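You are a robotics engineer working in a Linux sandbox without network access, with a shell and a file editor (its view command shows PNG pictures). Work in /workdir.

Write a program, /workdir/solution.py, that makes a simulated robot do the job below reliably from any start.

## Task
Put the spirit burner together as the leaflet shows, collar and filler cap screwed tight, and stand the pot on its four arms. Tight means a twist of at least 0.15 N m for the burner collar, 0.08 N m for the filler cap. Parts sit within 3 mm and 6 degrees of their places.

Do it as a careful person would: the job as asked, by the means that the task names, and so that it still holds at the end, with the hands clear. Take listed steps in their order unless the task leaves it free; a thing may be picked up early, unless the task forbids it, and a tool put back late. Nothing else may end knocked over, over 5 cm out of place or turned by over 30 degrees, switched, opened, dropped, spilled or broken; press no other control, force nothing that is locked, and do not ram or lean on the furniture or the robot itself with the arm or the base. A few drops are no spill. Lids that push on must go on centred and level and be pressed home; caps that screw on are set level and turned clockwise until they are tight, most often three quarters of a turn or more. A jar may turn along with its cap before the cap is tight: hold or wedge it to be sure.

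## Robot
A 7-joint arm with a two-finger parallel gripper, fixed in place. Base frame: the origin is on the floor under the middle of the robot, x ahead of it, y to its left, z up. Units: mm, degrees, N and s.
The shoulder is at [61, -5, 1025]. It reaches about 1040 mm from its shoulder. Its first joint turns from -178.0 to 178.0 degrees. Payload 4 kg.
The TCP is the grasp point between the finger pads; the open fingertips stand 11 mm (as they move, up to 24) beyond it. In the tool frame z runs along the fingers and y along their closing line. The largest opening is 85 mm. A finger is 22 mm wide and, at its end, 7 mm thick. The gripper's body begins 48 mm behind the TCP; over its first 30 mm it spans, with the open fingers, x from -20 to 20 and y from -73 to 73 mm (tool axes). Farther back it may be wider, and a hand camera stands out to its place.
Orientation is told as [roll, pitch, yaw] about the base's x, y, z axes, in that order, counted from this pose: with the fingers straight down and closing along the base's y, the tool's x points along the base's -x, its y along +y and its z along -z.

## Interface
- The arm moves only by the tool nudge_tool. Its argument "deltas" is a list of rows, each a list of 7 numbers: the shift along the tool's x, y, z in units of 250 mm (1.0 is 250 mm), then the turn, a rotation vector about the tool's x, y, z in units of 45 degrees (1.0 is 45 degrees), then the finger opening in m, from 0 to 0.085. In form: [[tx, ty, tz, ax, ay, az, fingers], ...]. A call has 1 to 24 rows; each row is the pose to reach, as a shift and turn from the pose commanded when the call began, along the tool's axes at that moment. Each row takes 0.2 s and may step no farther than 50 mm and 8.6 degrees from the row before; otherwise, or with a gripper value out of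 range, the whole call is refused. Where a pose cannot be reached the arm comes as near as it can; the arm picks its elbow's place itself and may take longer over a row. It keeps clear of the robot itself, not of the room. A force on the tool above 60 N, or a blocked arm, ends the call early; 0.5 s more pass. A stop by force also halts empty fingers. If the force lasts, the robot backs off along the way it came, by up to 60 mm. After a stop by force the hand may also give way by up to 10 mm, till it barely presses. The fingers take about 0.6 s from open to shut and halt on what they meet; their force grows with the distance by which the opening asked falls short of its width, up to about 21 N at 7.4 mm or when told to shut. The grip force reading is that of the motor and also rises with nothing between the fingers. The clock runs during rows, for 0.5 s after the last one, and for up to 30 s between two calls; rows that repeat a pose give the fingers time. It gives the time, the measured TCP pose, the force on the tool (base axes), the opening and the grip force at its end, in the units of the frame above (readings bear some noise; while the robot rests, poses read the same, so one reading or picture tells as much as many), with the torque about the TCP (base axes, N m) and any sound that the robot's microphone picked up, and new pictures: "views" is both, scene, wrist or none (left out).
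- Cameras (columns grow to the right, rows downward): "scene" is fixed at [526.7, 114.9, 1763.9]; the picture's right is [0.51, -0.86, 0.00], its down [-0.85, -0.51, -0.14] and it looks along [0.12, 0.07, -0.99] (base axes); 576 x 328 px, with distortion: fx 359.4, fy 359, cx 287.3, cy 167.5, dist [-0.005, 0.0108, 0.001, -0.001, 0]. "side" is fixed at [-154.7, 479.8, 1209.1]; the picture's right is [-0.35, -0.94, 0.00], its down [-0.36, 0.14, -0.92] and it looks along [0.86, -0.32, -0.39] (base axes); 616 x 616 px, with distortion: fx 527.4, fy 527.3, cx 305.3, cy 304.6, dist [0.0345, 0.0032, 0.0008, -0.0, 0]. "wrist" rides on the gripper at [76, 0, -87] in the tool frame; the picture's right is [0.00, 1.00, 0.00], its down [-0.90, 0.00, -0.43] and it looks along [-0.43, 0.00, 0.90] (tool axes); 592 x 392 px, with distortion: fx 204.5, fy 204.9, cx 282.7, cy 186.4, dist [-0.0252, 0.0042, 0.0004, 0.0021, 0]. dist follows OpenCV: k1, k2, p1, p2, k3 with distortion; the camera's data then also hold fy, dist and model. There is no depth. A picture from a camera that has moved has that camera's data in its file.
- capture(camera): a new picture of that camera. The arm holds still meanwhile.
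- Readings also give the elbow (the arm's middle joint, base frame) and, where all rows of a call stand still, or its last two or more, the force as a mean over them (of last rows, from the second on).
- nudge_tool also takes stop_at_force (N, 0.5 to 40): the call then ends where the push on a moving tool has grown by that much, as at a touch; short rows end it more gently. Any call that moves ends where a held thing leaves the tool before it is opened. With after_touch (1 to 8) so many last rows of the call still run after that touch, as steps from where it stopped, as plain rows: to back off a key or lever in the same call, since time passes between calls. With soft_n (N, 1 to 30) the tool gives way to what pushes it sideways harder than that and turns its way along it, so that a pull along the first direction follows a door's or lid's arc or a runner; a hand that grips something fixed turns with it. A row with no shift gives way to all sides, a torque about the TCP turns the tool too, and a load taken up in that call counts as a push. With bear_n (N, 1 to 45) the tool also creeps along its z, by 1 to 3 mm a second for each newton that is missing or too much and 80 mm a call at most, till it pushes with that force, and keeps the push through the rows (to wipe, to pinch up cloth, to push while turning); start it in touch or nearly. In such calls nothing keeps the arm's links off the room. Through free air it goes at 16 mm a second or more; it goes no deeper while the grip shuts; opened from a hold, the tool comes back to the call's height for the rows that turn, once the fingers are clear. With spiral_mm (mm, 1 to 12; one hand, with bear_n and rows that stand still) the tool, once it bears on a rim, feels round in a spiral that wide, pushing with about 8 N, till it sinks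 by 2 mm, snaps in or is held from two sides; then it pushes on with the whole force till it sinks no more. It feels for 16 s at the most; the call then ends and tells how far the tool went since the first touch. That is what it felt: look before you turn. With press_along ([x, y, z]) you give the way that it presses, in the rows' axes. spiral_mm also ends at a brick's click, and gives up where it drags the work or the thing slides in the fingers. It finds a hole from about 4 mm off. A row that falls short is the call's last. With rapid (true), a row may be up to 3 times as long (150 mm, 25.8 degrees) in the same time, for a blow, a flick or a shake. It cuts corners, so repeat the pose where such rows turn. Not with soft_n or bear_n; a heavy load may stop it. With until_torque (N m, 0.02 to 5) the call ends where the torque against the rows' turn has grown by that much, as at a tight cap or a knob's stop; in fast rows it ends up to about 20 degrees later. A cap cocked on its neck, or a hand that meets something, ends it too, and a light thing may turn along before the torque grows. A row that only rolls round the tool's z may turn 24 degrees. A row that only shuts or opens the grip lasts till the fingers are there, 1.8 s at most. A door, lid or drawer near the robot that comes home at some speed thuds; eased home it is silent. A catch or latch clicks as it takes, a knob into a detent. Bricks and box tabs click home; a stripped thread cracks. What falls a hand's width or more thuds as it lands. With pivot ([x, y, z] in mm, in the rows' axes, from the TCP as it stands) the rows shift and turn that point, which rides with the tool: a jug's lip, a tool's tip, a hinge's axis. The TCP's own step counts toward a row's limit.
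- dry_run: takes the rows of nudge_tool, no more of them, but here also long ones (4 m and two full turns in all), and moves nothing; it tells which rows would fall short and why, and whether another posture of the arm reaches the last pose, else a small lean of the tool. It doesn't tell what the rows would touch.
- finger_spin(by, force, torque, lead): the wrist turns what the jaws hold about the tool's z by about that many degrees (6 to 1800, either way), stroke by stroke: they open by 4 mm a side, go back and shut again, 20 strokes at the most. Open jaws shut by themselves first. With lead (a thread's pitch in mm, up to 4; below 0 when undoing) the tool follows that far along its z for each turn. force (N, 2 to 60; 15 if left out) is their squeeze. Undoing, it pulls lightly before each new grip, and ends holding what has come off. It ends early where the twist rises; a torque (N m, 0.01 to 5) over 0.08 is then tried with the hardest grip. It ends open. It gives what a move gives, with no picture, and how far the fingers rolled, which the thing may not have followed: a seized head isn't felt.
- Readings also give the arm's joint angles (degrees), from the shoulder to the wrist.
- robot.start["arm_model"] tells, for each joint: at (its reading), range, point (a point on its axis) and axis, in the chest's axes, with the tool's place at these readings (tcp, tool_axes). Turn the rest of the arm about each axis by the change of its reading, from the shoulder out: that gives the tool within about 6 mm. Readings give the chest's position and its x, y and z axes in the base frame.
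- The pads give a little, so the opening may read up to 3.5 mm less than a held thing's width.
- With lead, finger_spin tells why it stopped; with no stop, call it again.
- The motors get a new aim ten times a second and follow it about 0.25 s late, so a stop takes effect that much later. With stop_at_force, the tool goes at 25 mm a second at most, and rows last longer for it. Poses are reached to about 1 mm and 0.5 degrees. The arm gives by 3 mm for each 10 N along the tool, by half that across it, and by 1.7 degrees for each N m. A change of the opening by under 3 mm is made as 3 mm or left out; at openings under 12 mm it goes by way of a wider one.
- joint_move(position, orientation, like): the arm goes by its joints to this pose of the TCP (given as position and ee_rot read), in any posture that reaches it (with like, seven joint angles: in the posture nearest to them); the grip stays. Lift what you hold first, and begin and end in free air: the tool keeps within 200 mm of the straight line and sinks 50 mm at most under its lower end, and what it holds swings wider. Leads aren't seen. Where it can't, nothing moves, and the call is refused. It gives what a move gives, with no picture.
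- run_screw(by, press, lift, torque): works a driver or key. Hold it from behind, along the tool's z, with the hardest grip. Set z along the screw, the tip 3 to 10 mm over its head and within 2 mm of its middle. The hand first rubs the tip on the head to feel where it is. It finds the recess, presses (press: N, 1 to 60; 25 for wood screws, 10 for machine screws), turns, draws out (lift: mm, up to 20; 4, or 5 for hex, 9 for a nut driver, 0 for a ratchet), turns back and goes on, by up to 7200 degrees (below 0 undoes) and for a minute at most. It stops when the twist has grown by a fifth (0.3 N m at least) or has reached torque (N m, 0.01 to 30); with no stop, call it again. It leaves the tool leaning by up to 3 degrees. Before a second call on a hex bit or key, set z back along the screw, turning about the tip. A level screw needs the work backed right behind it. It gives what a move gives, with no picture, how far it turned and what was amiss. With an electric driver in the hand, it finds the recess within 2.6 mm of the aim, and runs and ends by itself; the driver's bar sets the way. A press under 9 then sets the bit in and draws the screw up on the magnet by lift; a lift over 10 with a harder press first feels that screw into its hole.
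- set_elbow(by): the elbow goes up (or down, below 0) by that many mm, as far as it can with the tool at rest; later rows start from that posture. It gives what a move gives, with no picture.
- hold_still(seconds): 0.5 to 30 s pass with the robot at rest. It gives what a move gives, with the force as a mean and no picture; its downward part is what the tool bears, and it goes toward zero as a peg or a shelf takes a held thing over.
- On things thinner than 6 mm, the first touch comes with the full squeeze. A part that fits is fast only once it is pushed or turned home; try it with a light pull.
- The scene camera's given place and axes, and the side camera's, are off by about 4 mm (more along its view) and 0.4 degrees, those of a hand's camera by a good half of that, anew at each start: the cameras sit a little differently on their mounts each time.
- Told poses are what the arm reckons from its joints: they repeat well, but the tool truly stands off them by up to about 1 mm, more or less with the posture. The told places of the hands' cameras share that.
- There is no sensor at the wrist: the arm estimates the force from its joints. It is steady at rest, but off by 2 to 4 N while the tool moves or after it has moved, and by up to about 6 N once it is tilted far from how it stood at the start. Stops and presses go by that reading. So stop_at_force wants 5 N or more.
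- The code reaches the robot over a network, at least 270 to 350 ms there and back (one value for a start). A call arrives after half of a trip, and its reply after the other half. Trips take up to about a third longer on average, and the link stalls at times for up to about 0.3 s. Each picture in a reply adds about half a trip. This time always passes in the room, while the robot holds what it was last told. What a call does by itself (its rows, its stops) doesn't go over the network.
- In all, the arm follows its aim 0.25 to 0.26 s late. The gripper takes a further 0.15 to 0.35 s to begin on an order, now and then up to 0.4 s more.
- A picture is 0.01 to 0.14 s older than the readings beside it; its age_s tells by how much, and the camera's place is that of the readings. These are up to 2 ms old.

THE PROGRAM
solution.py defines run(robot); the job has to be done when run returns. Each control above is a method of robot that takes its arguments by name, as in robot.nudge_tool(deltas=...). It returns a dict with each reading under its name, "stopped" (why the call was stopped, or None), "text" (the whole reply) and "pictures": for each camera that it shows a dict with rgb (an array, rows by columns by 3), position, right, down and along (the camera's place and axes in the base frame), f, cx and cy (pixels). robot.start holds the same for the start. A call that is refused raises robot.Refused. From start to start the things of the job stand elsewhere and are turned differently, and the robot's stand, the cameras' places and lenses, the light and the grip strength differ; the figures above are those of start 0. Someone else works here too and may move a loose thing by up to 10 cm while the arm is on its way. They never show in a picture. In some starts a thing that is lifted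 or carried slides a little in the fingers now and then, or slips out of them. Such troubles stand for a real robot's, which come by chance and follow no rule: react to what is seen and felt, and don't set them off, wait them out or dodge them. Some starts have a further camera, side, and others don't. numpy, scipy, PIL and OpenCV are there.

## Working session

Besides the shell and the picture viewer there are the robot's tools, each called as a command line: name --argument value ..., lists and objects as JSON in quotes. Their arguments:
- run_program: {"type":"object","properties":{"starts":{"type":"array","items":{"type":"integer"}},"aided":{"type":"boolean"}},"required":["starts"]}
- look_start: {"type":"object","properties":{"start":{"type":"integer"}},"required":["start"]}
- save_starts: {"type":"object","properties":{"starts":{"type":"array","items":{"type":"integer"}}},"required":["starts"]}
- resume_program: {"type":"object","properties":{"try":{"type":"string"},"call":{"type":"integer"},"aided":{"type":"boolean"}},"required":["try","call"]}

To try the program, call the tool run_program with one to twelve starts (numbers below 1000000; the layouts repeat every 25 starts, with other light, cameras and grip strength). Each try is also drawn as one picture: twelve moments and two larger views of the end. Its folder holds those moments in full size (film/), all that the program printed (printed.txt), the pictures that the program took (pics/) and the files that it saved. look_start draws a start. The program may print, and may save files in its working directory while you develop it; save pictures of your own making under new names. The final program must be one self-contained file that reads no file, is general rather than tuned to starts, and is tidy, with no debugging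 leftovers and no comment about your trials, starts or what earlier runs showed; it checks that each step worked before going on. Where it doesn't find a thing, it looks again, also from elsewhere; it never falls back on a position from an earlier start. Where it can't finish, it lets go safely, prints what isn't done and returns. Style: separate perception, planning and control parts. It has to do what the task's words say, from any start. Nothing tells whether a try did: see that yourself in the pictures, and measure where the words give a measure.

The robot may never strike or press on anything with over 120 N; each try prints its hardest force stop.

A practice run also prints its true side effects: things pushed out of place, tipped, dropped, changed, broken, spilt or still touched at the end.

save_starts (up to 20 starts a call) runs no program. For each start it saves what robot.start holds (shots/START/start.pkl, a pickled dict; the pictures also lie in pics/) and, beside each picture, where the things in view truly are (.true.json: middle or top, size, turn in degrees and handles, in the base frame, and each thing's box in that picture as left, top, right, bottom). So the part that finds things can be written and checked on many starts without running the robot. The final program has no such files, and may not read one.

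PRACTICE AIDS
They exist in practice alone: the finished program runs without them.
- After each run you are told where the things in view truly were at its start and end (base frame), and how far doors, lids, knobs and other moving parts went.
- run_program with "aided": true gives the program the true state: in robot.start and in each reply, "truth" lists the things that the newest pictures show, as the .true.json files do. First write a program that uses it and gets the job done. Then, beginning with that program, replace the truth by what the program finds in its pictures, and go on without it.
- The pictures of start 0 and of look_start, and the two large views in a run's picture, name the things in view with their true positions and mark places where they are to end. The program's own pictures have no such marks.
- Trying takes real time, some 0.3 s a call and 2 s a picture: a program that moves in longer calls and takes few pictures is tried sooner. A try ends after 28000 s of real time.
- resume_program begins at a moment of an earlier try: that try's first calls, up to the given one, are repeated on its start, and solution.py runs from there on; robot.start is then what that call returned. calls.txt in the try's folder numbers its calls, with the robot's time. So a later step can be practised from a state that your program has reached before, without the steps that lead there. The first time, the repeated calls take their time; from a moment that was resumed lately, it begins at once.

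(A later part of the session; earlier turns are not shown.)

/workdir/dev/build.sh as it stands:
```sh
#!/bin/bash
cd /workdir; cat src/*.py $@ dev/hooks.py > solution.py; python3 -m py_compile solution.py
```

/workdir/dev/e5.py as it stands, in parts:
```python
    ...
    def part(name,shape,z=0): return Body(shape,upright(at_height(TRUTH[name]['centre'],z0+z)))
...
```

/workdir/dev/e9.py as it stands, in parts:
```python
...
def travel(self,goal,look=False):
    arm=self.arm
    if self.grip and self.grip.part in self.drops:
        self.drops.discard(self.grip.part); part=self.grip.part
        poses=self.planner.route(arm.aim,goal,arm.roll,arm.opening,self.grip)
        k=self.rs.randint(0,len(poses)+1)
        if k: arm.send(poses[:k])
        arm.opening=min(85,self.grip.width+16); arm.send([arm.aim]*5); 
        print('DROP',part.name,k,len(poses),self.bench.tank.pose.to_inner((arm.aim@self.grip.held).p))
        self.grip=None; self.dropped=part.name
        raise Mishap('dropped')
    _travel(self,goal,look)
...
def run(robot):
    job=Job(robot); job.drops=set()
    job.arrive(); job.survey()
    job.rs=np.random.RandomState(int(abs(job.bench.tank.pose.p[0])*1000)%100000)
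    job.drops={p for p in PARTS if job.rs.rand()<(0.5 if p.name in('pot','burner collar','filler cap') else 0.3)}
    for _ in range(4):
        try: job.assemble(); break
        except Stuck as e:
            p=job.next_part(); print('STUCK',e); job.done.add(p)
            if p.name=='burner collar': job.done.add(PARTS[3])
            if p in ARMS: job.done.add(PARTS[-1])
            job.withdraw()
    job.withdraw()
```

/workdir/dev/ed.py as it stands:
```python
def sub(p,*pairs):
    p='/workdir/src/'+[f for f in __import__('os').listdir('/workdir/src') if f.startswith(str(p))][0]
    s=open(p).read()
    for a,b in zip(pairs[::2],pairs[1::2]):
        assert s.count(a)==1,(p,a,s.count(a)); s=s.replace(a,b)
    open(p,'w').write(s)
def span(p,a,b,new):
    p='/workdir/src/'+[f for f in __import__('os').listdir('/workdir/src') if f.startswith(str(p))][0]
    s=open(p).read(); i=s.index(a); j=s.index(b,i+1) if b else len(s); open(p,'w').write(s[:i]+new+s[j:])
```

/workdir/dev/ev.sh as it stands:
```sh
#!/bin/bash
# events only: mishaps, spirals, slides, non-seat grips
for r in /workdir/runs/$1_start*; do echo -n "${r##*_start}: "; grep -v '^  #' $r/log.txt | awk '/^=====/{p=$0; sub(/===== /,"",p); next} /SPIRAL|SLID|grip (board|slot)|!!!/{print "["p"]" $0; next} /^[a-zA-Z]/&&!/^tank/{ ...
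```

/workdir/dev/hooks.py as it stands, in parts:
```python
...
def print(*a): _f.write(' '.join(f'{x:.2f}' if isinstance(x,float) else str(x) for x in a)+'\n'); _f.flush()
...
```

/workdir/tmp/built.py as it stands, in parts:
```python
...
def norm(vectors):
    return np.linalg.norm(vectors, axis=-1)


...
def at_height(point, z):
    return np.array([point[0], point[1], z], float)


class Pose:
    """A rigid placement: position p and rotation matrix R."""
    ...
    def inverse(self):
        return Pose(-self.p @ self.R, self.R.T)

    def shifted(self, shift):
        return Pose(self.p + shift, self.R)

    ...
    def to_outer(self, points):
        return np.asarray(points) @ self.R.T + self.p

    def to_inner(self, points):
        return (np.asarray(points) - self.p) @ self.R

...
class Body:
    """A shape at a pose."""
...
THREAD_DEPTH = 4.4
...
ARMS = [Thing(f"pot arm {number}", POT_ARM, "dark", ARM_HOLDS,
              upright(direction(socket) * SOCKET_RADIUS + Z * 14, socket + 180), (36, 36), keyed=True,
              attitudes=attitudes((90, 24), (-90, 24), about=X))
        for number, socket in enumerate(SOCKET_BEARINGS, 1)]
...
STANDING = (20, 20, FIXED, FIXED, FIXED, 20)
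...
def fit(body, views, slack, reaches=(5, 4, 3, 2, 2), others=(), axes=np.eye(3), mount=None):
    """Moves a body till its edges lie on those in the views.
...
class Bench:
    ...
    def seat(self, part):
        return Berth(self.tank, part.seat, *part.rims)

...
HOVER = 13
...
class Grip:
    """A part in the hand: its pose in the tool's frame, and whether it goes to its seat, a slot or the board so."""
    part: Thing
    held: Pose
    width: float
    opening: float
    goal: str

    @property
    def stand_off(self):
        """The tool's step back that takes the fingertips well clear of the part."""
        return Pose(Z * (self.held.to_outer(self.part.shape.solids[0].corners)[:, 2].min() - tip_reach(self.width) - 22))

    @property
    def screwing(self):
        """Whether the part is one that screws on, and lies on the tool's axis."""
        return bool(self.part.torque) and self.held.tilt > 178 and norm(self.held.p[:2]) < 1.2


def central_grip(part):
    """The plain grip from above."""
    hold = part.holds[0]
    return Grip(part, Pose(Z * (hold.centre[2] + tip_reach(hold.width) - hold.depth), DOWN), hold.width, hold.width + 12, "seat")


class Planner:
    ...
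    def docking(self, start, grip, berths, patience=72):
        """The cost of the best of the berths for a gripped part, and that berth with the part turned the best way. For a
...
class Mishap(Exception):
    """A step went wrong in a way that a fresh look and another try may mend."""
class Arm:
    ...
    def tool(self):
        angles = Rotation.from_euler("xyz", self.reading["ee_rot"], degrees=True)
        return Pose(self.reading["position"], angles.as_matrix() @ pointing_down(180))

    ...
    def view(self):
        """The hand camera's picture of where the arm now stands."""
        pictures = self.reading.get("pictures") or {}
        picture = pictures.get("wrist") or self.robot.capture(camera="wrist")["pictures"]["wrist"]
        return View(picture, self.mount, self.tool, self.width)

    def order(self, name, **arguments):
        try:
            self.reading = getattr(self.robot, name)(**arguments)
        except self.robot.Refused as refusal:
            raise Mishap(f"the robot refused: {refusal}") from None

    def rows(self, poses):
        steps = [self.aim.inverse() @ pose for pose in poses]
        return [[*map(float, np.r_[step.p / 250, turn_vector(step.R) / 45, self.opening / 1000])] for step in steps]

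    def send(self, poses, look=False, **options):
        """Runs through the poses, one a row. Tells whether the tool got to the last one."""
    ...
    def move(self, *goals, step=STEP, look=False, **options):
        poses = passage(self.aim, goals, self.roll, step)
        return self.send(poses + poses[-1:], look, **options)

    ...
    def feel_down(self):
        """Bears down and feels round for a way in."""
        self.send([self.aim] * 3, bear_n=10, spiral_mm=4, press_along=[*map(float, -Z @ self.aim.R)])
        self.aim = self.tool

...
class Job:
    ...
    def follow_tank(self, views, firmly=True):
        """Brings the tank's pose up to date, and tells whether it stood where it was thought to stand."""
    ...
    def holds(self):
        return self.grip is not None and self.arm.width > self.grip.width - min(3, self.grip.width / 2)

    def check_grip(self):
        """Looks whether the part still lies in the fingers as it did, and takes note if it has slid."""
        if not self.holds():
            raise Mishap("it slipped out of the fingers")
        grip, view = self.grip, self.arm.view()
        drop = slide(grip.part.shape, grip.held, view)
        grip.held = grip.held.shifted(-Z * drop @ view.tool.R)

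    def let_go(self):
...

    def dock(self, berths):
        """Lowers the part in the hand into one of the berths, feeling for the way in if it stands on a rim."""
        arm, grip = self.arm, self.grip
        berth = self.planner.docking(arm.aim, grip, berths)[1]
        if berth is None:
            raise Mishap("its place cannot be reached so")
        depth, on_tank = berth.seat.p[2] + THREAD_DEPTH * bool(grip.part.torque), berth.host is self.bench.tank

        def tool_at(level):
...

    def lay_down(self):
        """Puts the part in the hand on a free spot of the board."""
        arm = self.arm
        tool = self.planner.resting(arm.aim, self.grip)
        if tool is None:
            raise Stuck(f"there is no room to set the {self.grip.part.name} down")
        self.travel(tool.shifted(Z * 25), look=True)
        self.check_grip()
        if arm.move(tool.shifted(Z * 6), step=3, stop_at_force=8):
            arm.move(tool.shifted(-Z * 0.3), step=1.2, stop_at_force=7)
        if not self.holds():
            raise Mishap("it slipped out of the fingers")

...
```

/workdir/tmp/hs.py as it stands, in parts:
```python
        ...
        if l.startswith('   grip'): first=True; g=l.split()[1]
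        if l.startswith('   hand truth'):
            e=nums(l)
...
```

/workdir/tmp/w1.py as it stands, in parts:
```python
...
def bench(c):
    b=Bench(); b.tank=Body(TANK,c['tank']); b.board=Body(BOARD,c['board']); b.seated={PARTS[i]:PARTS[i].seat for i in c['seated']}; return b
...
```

View /workdir/tmp/a.png

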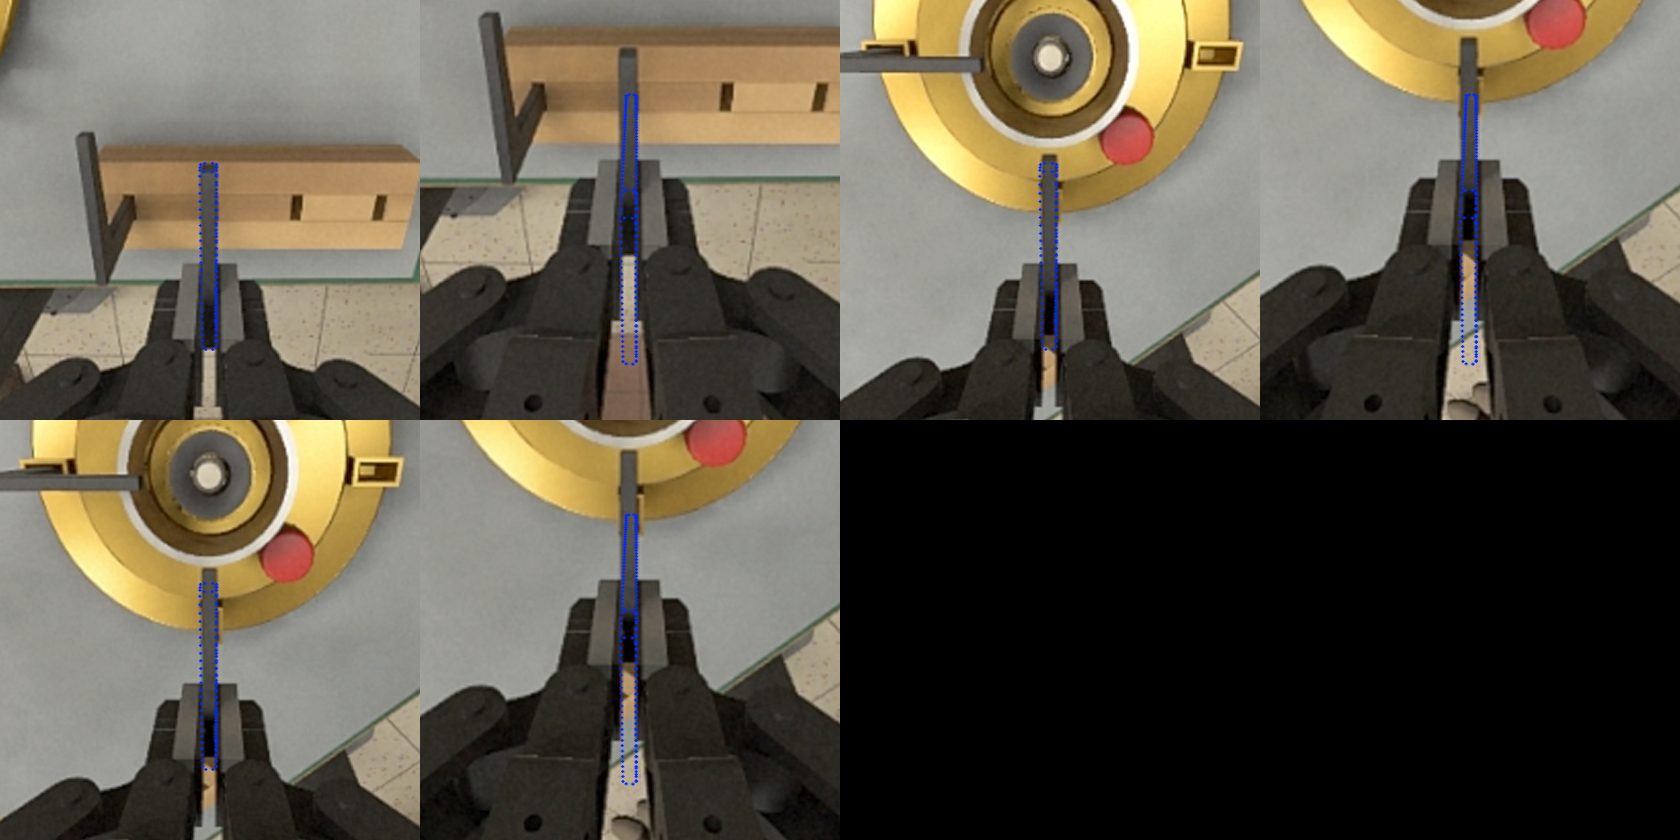

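```bash
cd /workdir; for r in runs/01[89]_* runs/02[0-2]_*; do grep -v '^  #' $r/log.txt | awk -v r=${r##*/} '/^=====/{p=$0; sub(/===== /,"",p)} /hand truth/{h=$0} /down/{d=$0} /SPIRAL/{print r, p, "|", h, "|", d, "|", $0}'; done | sed 's/  */ /g; s/hand truth //' | cut -c1-170; echo; for r in runs/01[89]_* runs/022_*; do grep -v '^  #' $r/log.txt | awk -v r=${r##*/} '/^=====/{p=$0; sub(/===== /,"",p)} /SLID/{s=$0} /hand truth/{if(s||/!!!/)print r, p, "|", s, "|", $0; s=""}'; done | sed 's/  */ /g; s/hand truth //' | cut -c1-170
```

```text
018_start107 filler cap | err [-0.6 -0.6 1. ] tilt 0/1 | down [ 0.31 -0.39 5.74] | SPIRAL [-2.1 -1.18 0.74]
018_start109 pot arm 3 | err [-0.6 0.3 4.2] tilt 0/1 | down [0.31 0.37 3.98] | SPIRAL [ 2.51 -2.98 3.01]
018_start109 pot arm 4 | err [1.6 2.9 5.7] tilt 2/10 !!! | down [ 0.21 -1.79 22.51] | SPIRAL [ 4.43 -2.39 14.93]
018_start109 pot arm 4 | err [1.9 3.3 1.9] tilt 2/7 | down [ 0.08 -0.11 20.72] | SPIRAL [ 3.54 -2.46 11.12]
018_start109 pot arm 4 | err [2. 3.8 1.8] tilt 2/9 | down [-0.13 -0.47 20.22] | SPIRAL [ 8.2 -1.9 12.02]
018_start109 pot arm 4 | err [3.6 5.5 2.4] tilt 2/13 !!! | down [ 0.01 -0.05 18.72] | SPIRAL [ 1.44 -0.32 14.42]
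018_start109 pot arm 4 | err [7.7 8.9 2.6] tilt 2/21 !!! | down [ 0.11 -0.08 16.27] | SPIRAL [-3.19 2.45 3.96]
018_start109 pot arm 4 | err [-0.8 0.8 7.5] tilt 0/2 !!! | down [-0.85 0.92 6.75] | SPIRAL [ 5.3 -4.94 6.15]
018_start109 pot arm 4 | err [-0.8 -1.3 4.7] tilt 0/2 | down [-0.11 0.64 27.84] | SPIRAL [ 2.48 -1.97 5.95]
018_start109 pot arm 4 | err [-0.9 -1.2 5. ] tilt 0/2 | down [ 0.33 0.88 27.35] | SPIRAL [ 2.14 -2.65 5.57]
018_start109 pot arm 3 | err [-2. 0.4 7.6] tilt 2/1 !!! | down [-0.55 -0.46 28. ] | SPIRAL [0.18 3.47 8.02]
018_start109 pot arm 3 | err [-1.5 0.3 7.2] tilt 2/1 !!! | down [-0.96 -1.16 27.8 ] | SPIRAL [4.08 3.36 7.73]
018_start109 pot arm 3 | err [-1. -0.1 6.7] tilt 2/2 !!! | down [-0.55 -0.88 27.59] | SPIRAL [ 5.73 0.6 24.51]
018_start109 pot arm 3 | err [1.3 3.8 2. ] tilt 2/6 | down [-0.1 0.08 20.84] | SPIRAL [-0.59 4.12 16.94]
018_start109 pot arm 3 | err [6.4 7.6 2.6] tilt 2/19 !!! | down [-0.18 0.02 16.74] | SPIRAL [ -3.19 12.55 -23.02]
018_start114 pot arm 3 | err [ 0.9 -0.6 3.3] tilt 0/1 | down [0.5 0.37 3.29] | SPIRAL [-1.63 -1.68 2.69]
018_start114 pot arm 3 | err [ 0.8 -0.3 2.6] tilt 0/2 | down [0.23 0.29 2.88] | SPIRAL [-1.94 -2.56 2.02]
019_start125 filler cap | err [-0. 0.1 -0.7] tilt 0/0 | down [0.48 0.28 6.39] | SPIRAL [-5.79 -0.24 0.69]
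019_start134 pot arm 4 | err [-0.1 -0.1 0.1] tilt 0/0 | down [-0.2 -1.33 27.55] | SPIRAL [ 0.44 -0.36 27.15]
019_start134 pot arm 4 | err [-0. 0.1 -0. ] tilt 0/0 | down [ 0.16 0.75 27.25] | SPIRAL [ 0.47 0.92 27.15]
019_start134 pot arm 4 | err [ 0.4 0.3 -0.4] tilt 0/0 | down [ 0.52 0.93 27.15] | SPIRAL [ 1.43 0.84 26.85]
020_start147 copper snuffer | err [0.9 0.1 0.1] tilt 0/0 | down [ 1.46 -0.87 30.31] | SPIRAL [ 1.33 -0.77 -0.2 ]
020_start148 fibre seal | err [198.7 -52.2 79.3] tilt 0/0 !!! | down [ 0.54 0.37 31.61] | SPIRAL [ 3.24 2.16 28.04]
020_start148 fibre seal | err [198.2 -52.7 75.5] tilt 0/0 !!! | down [ 1.08 0.19 27.81] | SPIRAL [ 1.51 1.6 27.04]
020_start148 fibre seal | err [198.6 -52.8 75.1] tilt 0/0 !!! | down [ 0.28 1.01 27.26] | SPIRAL [-0.45 1.44 26.74]
020_start157 pot arm 1 | err [-0.3 -1.9 7.4] tilt 0/3 !!! | down [ 0.36 -0.6 27.54] | SPIRAL [-0.95 -3.97 6.33]
020_start157 pot arm 3 | err [ 0.5 -0.5 0.2] tilt 1/1 | down [-0.02 2.05 38.22] | SPIRAL [ 0.58 -1.74 37.22]
020_start157 pot arm 3 | err [ 0.3 -0.1 0. ] tilt 0/0 | down [-0.63 0.7 36.72] | SPIRAL [-7.16 2.18 -6.27]
021_start172 pot arm 3 | err [ 2.1 7.6 -6.1] tilt 1/29 !!! | down [-3.86 -5.65 22.66] | SPIRAL [-5. -6.21 21.75]
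021_start172 pot arm 3 | err [ 1.4 7.3 -5.5] tilt 0/30 !!! | down [-2.19 -3.52 22.95] | SPIRAL [-6.39 -7.35 21.55]
021_start172 pot arm 3 | err [0.3 0. 0.1] tilt 1/1 | down [-1.22 1.88 23.22] | SPIRAL [-1.04 1.02 23.12]
021_start172 pot arm 3 | err [ 0.4 -0.1 0.2] tilt 1/1 | down [-1.7 1.92 23.43] | SPIRAL [-1.5 1.55 23.36]
021_start172 pot arm 3 | err [ 0.1 -0.5 0.1] tilt 0/1 | down [-2.11 1.7 23.22] | SPIRAL [-6.45 0.89 22.65]
021_start172 pot arm 3 | err [-0.2 -0.4 0.7] tilt 1/1 | down [ 2.82 -1.29 22.88] | SPIRAL [ 2.89 -1.27 22.88]
021_start172 pot arm 3 | err [ 0.3 -0.1 0.2] tilt 0/0 | down [ 2.07 -2.5 22.88] | SPIRAL [ 2.58 -1.71 22.77]
021_start172 pot arm 3 | err [-0.6 -0.2 -0.2] tilt 0/1 | down [ 2.46 -1.89 22.77] | SPIRAL [-3.24 -7.48 22.37]
021_start172 pot arm 3 | err [-0.6 0.1 -0.2] tilt 0/1 | down [ 2.25 -1.85 22.4 ] | SPIRAL [ 2.72 -2.29 15.77]
021_start173 pot arm 3 | err [ 3.5 0.7 -37.4] tilt 0/1 !!! | down [-0.68 1.08 25.27] | SPIRAL [-1.02 2.59 24.88]
021_start174 pot arm 3 | err [ 1.8 -0.3 7.1] tilt 0/3 !!! | down [ 0.21 0.39 27.92] | SPIRAL [2.59 3.2 6.18]
021_start180 pot arm 3 | err [0.5 0.3 0.2] tilt 1/1 | down [-1.76 0.59 22.13] | SPIRAL [ -3.78 -13.16 -15.07]
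021_start188 pot arm 2 | err [ 0.5 -1.1 7.6] tilt 0/3 !!! | down [ 0.61 0.54 28.32] | SPIRAL [ 0.42 -0.78 7.34]
021_start193 pot arm 1 | err [ 0.3 -0.7 0. ] tilt 2/2 | down [-0.28 -0.85 20.12] | SPIRAL [-3.61 -3.31 15.63]
021_start193 pot arm 4 | err [-0.8 -1.2 -0.2] tilt 2/3 | down [ 0.27 -0.35 20.05] | SPIRAL [ 2.9 -1.24 13.83]
022_start206 pot arm 3 | err [ 1.8 -0.9 6.6] tilt 0/2 !!! | down [-0.19 0.52 27. ] | SPIRAL [ 3.43 -0.1 24.11]
022_start206 pot arm 3 | err [ 6.8 -0.7 6.2] tilt 0/13 !!! | down [ 0.06 0.24 24.2 ] | SPIRAL [-2.01 -5.79 1.4 ]

018_start107 filler cap | hand SLID 1.20 [-0.21 -0.17 -1.2 ] 0.62 0.79 | err [ 0.4 -0.9 0.9] tilt 1/0
018_start109 pot arm 4 | | err [1.6 2.9 5.7] tilt 2/10 !!!
018_start109 pot arm 4 | hand SLID 2.35 [-2.56 -0.06 2.88] -3.87 0.83 | err [1.7 2.8 1.2] tilt 6/11
018_start109 pot arm 4 | | err [3.6 5.5 2.4] tilt 2/13 !!!
018_start109 pot arm 4 | hand SLID 1.28 [-2.18 -0.03 -0.56] -3.33 0.83 | err [7.4 8.6 2.1] tilt 5/24 !!!
018_start109 pot arm 4 | | err [7.7 8.9 2.6] tilt 2/21 !!!
018_start109 pot arm 4 | | err [14.4 16.2 2.9] tilt 2/41 !!!
018_start109 pot arm 4 | | err [-0.8 0.8 7.5] tilt 0/2 !!!
018_start109 pot arm 3 | | err [-2. 0.4 7.6] tilt 2/1 !!!
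018_start109 pot arm 3 | | err [-1.5 0.3 7.2] tilt 2/1 !!!
018_start109 pot arm 3 | | err [-1. -0.1 6.7] tilt 2/2 !!!
018_start109 pot arm 3 | hand SLID 2.90 [-1.81 0.08 5.42] -3.36 0.82 | err [1.3 3.5 1.5] tilt 5/10
018_start109 pot arm 3 | | err [6.4 7.6 2.6] tilt 2/19 !!!
019_start126 pot arm 1 | | err [0.6 0.5 6.2] tilt 0/2 !!!
019_start133 pot arm 1 | | err [-0.5 -0.4 8. ] tilt 0/3 !!!
019_start134 fibre seal | SLID 2 | err [-0.8 -0.4 -2.1] tilt 0/0
019_start135 pot arm 4 | | err [-0.7 1.5 6.9] tilt 0/2 !!!
022_start202 copper snuffer | SLID 3 | err [ 0.4 -0.5 0.6] tilt 0/1
022_start206 filler cap | SLID 3 | err [-0.3 -0.7 -2.7] tilt 97/99
022_start206 pot arm 3 | | err [ 1.8 -0.9 6.6] tilt 0/2 !!!
022_start206 pot arm 3 | | err [ 6.8 -0.7 6.2] tilt 0/13 !!!
022_start209 fibre seal | SLID 2 | err [-1.2 -0.7 -2.2] tilt 0/0
022_start210 filler cap | SLID 5 | err [ 0.5 -0.3 -5.6] tilt 0/0
```

```bash
cd /workdir; cat > tmp/ed30.py <<'E'
import sys; sys.path.insert(0,'dev')
from ed import *
sub(5,'''    opening: float
    goal: str

''','''    opening: float
    goal: str
    slid: float = 0

''','''def central_grip(''','''def probes(part, on_tank):
    """Where to try a part in turn, as offsets in its berth's frame, each with whether to feel round there. Bearing on
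    a rim would swing an arm in the fingers or shove the light rack, so an arm is first just tried a little aside."""
    if not on_tank:
        return [(aside, False) for aside in (0 * X, 0.9 * Y, -0.9 * Y, 1.1 * X, 2.2 * X, -1.1 * X)]
    return [(X * aside, False) for aside in (0, 2.6, -2.6, 5) if part in ARMS] + [(0 * X, True)] * 3


def central_grip(''')
sub(8,'''        grip.held = grip.held.shifted(-Z * drop @ view.tool.R)
''','''        grip.held, grip.slid = grip.held.shifted(-Z * drop @ view.tool.R), grip.slid + drop
''')
span(8,'    def dock(','    def lay_down(','''    def follow_host(self, host):
        """Checks the part in the hand and the tank or holder under it. Tells whether that stood where it was thought to."""
        self.check_grip()
        if host is self.bench.tank:
            return self.follow_tank([self.arm.view()])
        before = host.pose
        fit(host, [self.arm.view()], STANDING, others=[Body(self.grip.part.shape, self.arm.tool @ self.grip.held)])
        return norm(host.pose.p - before.p) < 3

    def dock(self, berths):
        """Lowers the part in the hand into one of the berths, searching for the way in if it stands on a rim."""
        arm, grip = self.arm, self.grip
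        berth = self.planner.docking(arm.aim, grip, berths)[1]
        if berth is None:
            raise Mishap("its place cannot be reached so")
        depth, on_tank = berth.seat.p[2] + THREAD_DEPTH * bool(grip.part.torque), berth.host is self.bench.tank

        def tool_at(aside, level):
            return berth.host.pose @ Pose(at_height(berth.seat.to_outer(aside), level), berth.seat.R) @ grip.held.inverse()

        def height():
            return berth.host.pose.to_inner((arm.tool @ grip.held).p)[2]

        TAG[0] = 'dock ' + grip.part.name  # dev
        for aside, feel in probes(grip.part, on_tank):
            for _ in range(3):
                self.travel(tool_at(aside, berth.entry + HOVER), look=True)
                if self.follow_host(berth.host):
                    break
            arm.move(tool_at(aside, berth.entry + 5), step=3, stop_at_force=7)
            if not arm.stopped:
                arm.move(tool_at(aside, depth - 2.5 - grip.slid), step=1.5, stop_at_force=7)
            print('   PROBE' if aside.any() else '   down', aside, berth.host.pose.to_inner((arm.tool @ grip.held).p) - at_height(berth.seat.p, depth))  # dev
            if feel and self.holds() and height() > berth.rim - 2:
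                arm.feel_down()
                print('   SPIRAL', berth.host.pose.to_inner((arm.tool @ grip.held).p) - at_height(berth.seat.p, depth))  # dev
            if height() < berth.entry - (3 if on_tank else 12) or not self.holds():
                return
            arm.move(arm.aim.shifted(Z * max(6, berth.entry + HOVER - height())), step=5)
        raise Mishap("it did not go down into its place")

''')
E
python3 tmp/ed30.py; sed -i 's#/SPIRAL|SLID|#/SPIRAL|PROBE|SLID|#' dev/ev.sh; python3 - <<'E'
s=open('/workdir/dev/e9.py').read()
old=s[s.index("        k=self.rs.randint(0,len(poses)+1)"):s.index("        print('DROP'")]
new='''        k=self.rs.randint(0,len(poses)+1)
        if k>12: arm.send(poses[:k-12]); poses=poses[k-12:]; k=12
        path=(poses+poses[-1:]*6)[:k+5]; rows=arm.rows(path); arm.opening=min(85,self.grip.width+16)
        for r in rows[k:]: r[6]=arm.opening/1000
        arm.order('nudge_tool',deltas=rows,views='none'); arm.aim=arm.tool
'''
s=s.replace(old,new).replace("(0.5 if p.name in('pot','burner collar','filler cap') else 0.3)","(0.45 if p.name in('pot','wick tube') else 0.2 if p in ARMS else 0.25)")
open('/workdir/dev/e9.py','w').write(s)
E
dev/build.sh dev/e9.py; cd tmp; (timeout 280 python3 u17.py 0 1 2 3 4 5 6 7 8 9 10 11 12 > o0.txt 2>&1 & timeout 280 python3 u17.py 13 14 15 16 17 18 19 20 21 22 23 24 > o1.txt 2>&1; wait); cat o0.txt o1.txt | cut -c1-250
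```

```text
0 0.4s|r cap w21 p20 L672 c0.3|pot w55 p16 c150 z52 L709 c0.0 28s
1 0.3s|crown w27 p22 L541 c0.4|uffer w21 p20 L674 c3.2|arm 4 w4 p0 L595 c1.5 20s
2 0.3s|arm 1 w4 p0 L628 c1.7|pot w55 p22 c45 z50 L696 c0.0 22s
3 0.3s 19s
4 0.3s|r cap w21 p20 L575 c0.5|uffer w21 p22 L695 c3.3|arm 4 w4 p0 L613 c1.7 18s
5 0.3s|uffer w21 p30 L671 c1.5|arm 1 w4 p0 L645 c1.7|pot w55 p20 c120 z51 L674 c1.6 19s
6 0.3s|guard w58 p22 L553 c0.0|uffer w21 p22 L683 c1.4|arm 1 w4 p0 L667 c1.8 18s
7 0.3s|r cap w21 p30 L562 c1.0 17s
8 0.3s 20s
9 0.3s|crown w27 p30 L566 c0.7|r cap w21 p30 board t5|r cap w21 p0 board t0|r cap w21 p0 L619 c2.4 24s
10 0.3s|r cap w21 p30 L605 c0.8|uffer w21 p30 L704 c1.6|arm 1 w4 p0 L667 c1.8 18s
11 0.3s|r cap w21 p22 L608 c0.6 20s
12 0.3s|crown w27 p22 L638 c0.4|arm 4 w4 p8 L703 c1.8 21s
13 0.4s| seal w21 p16 L637 c0.0|arm 1 w4 p0 L691 c1.7|pot w55 p16 c60 z52 L709 c0.1 21s
14 0.2s 19s
15 0.3s|uffer w21 p20 L630 c0.8|pot w55 p12 c45 z52 L709 c0.4 22s
16 0.3s|r cap w21 p22 L588 c0.7 21s
17 0.3s|crown w27 p22 L603 c0.4|arm 1 w4 p0 L691 c1.7 18s
18 0.2s| tube w12 p0 L724 c1.6| seal w21 p14 L706 c0.1|guard w58 p0 L725 c0.6|uffer w21 p20 L731 c3.8|arm 1 w52 p16 L729 c1.3|arm 2 w4 p10 L729 c1.7|pot w55 p20 c150 z51 L707 c0.0 40s
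19 0.2s|crown w27 p30 L504 c0.5|uffer w21 p0 L684 c3.4|arm 4 w4 p6 L677 c1.7 21s
20 0.2s|pot w55 p22 c75 z50 L711 c0.4 19s
21 0.3s|guard w58 p20 L611 c0.0|uffer w21 p30 L686 c1.7|arm 1 w4 p0 L675 c1.6|pot w55 p12 c30 z52 L706 c0.2 20s
22 0.2s|pot w55 p22 c105 z50 board t0|pot w61 p6 c45 z28 L728 c2.2 28s
23 0.3s| seal w21 p18 L624 c0.0|guard w58 p20 L604 c0.0|uffer w21 p18 L639 c0.9 22s
24 0.3s 20s
```

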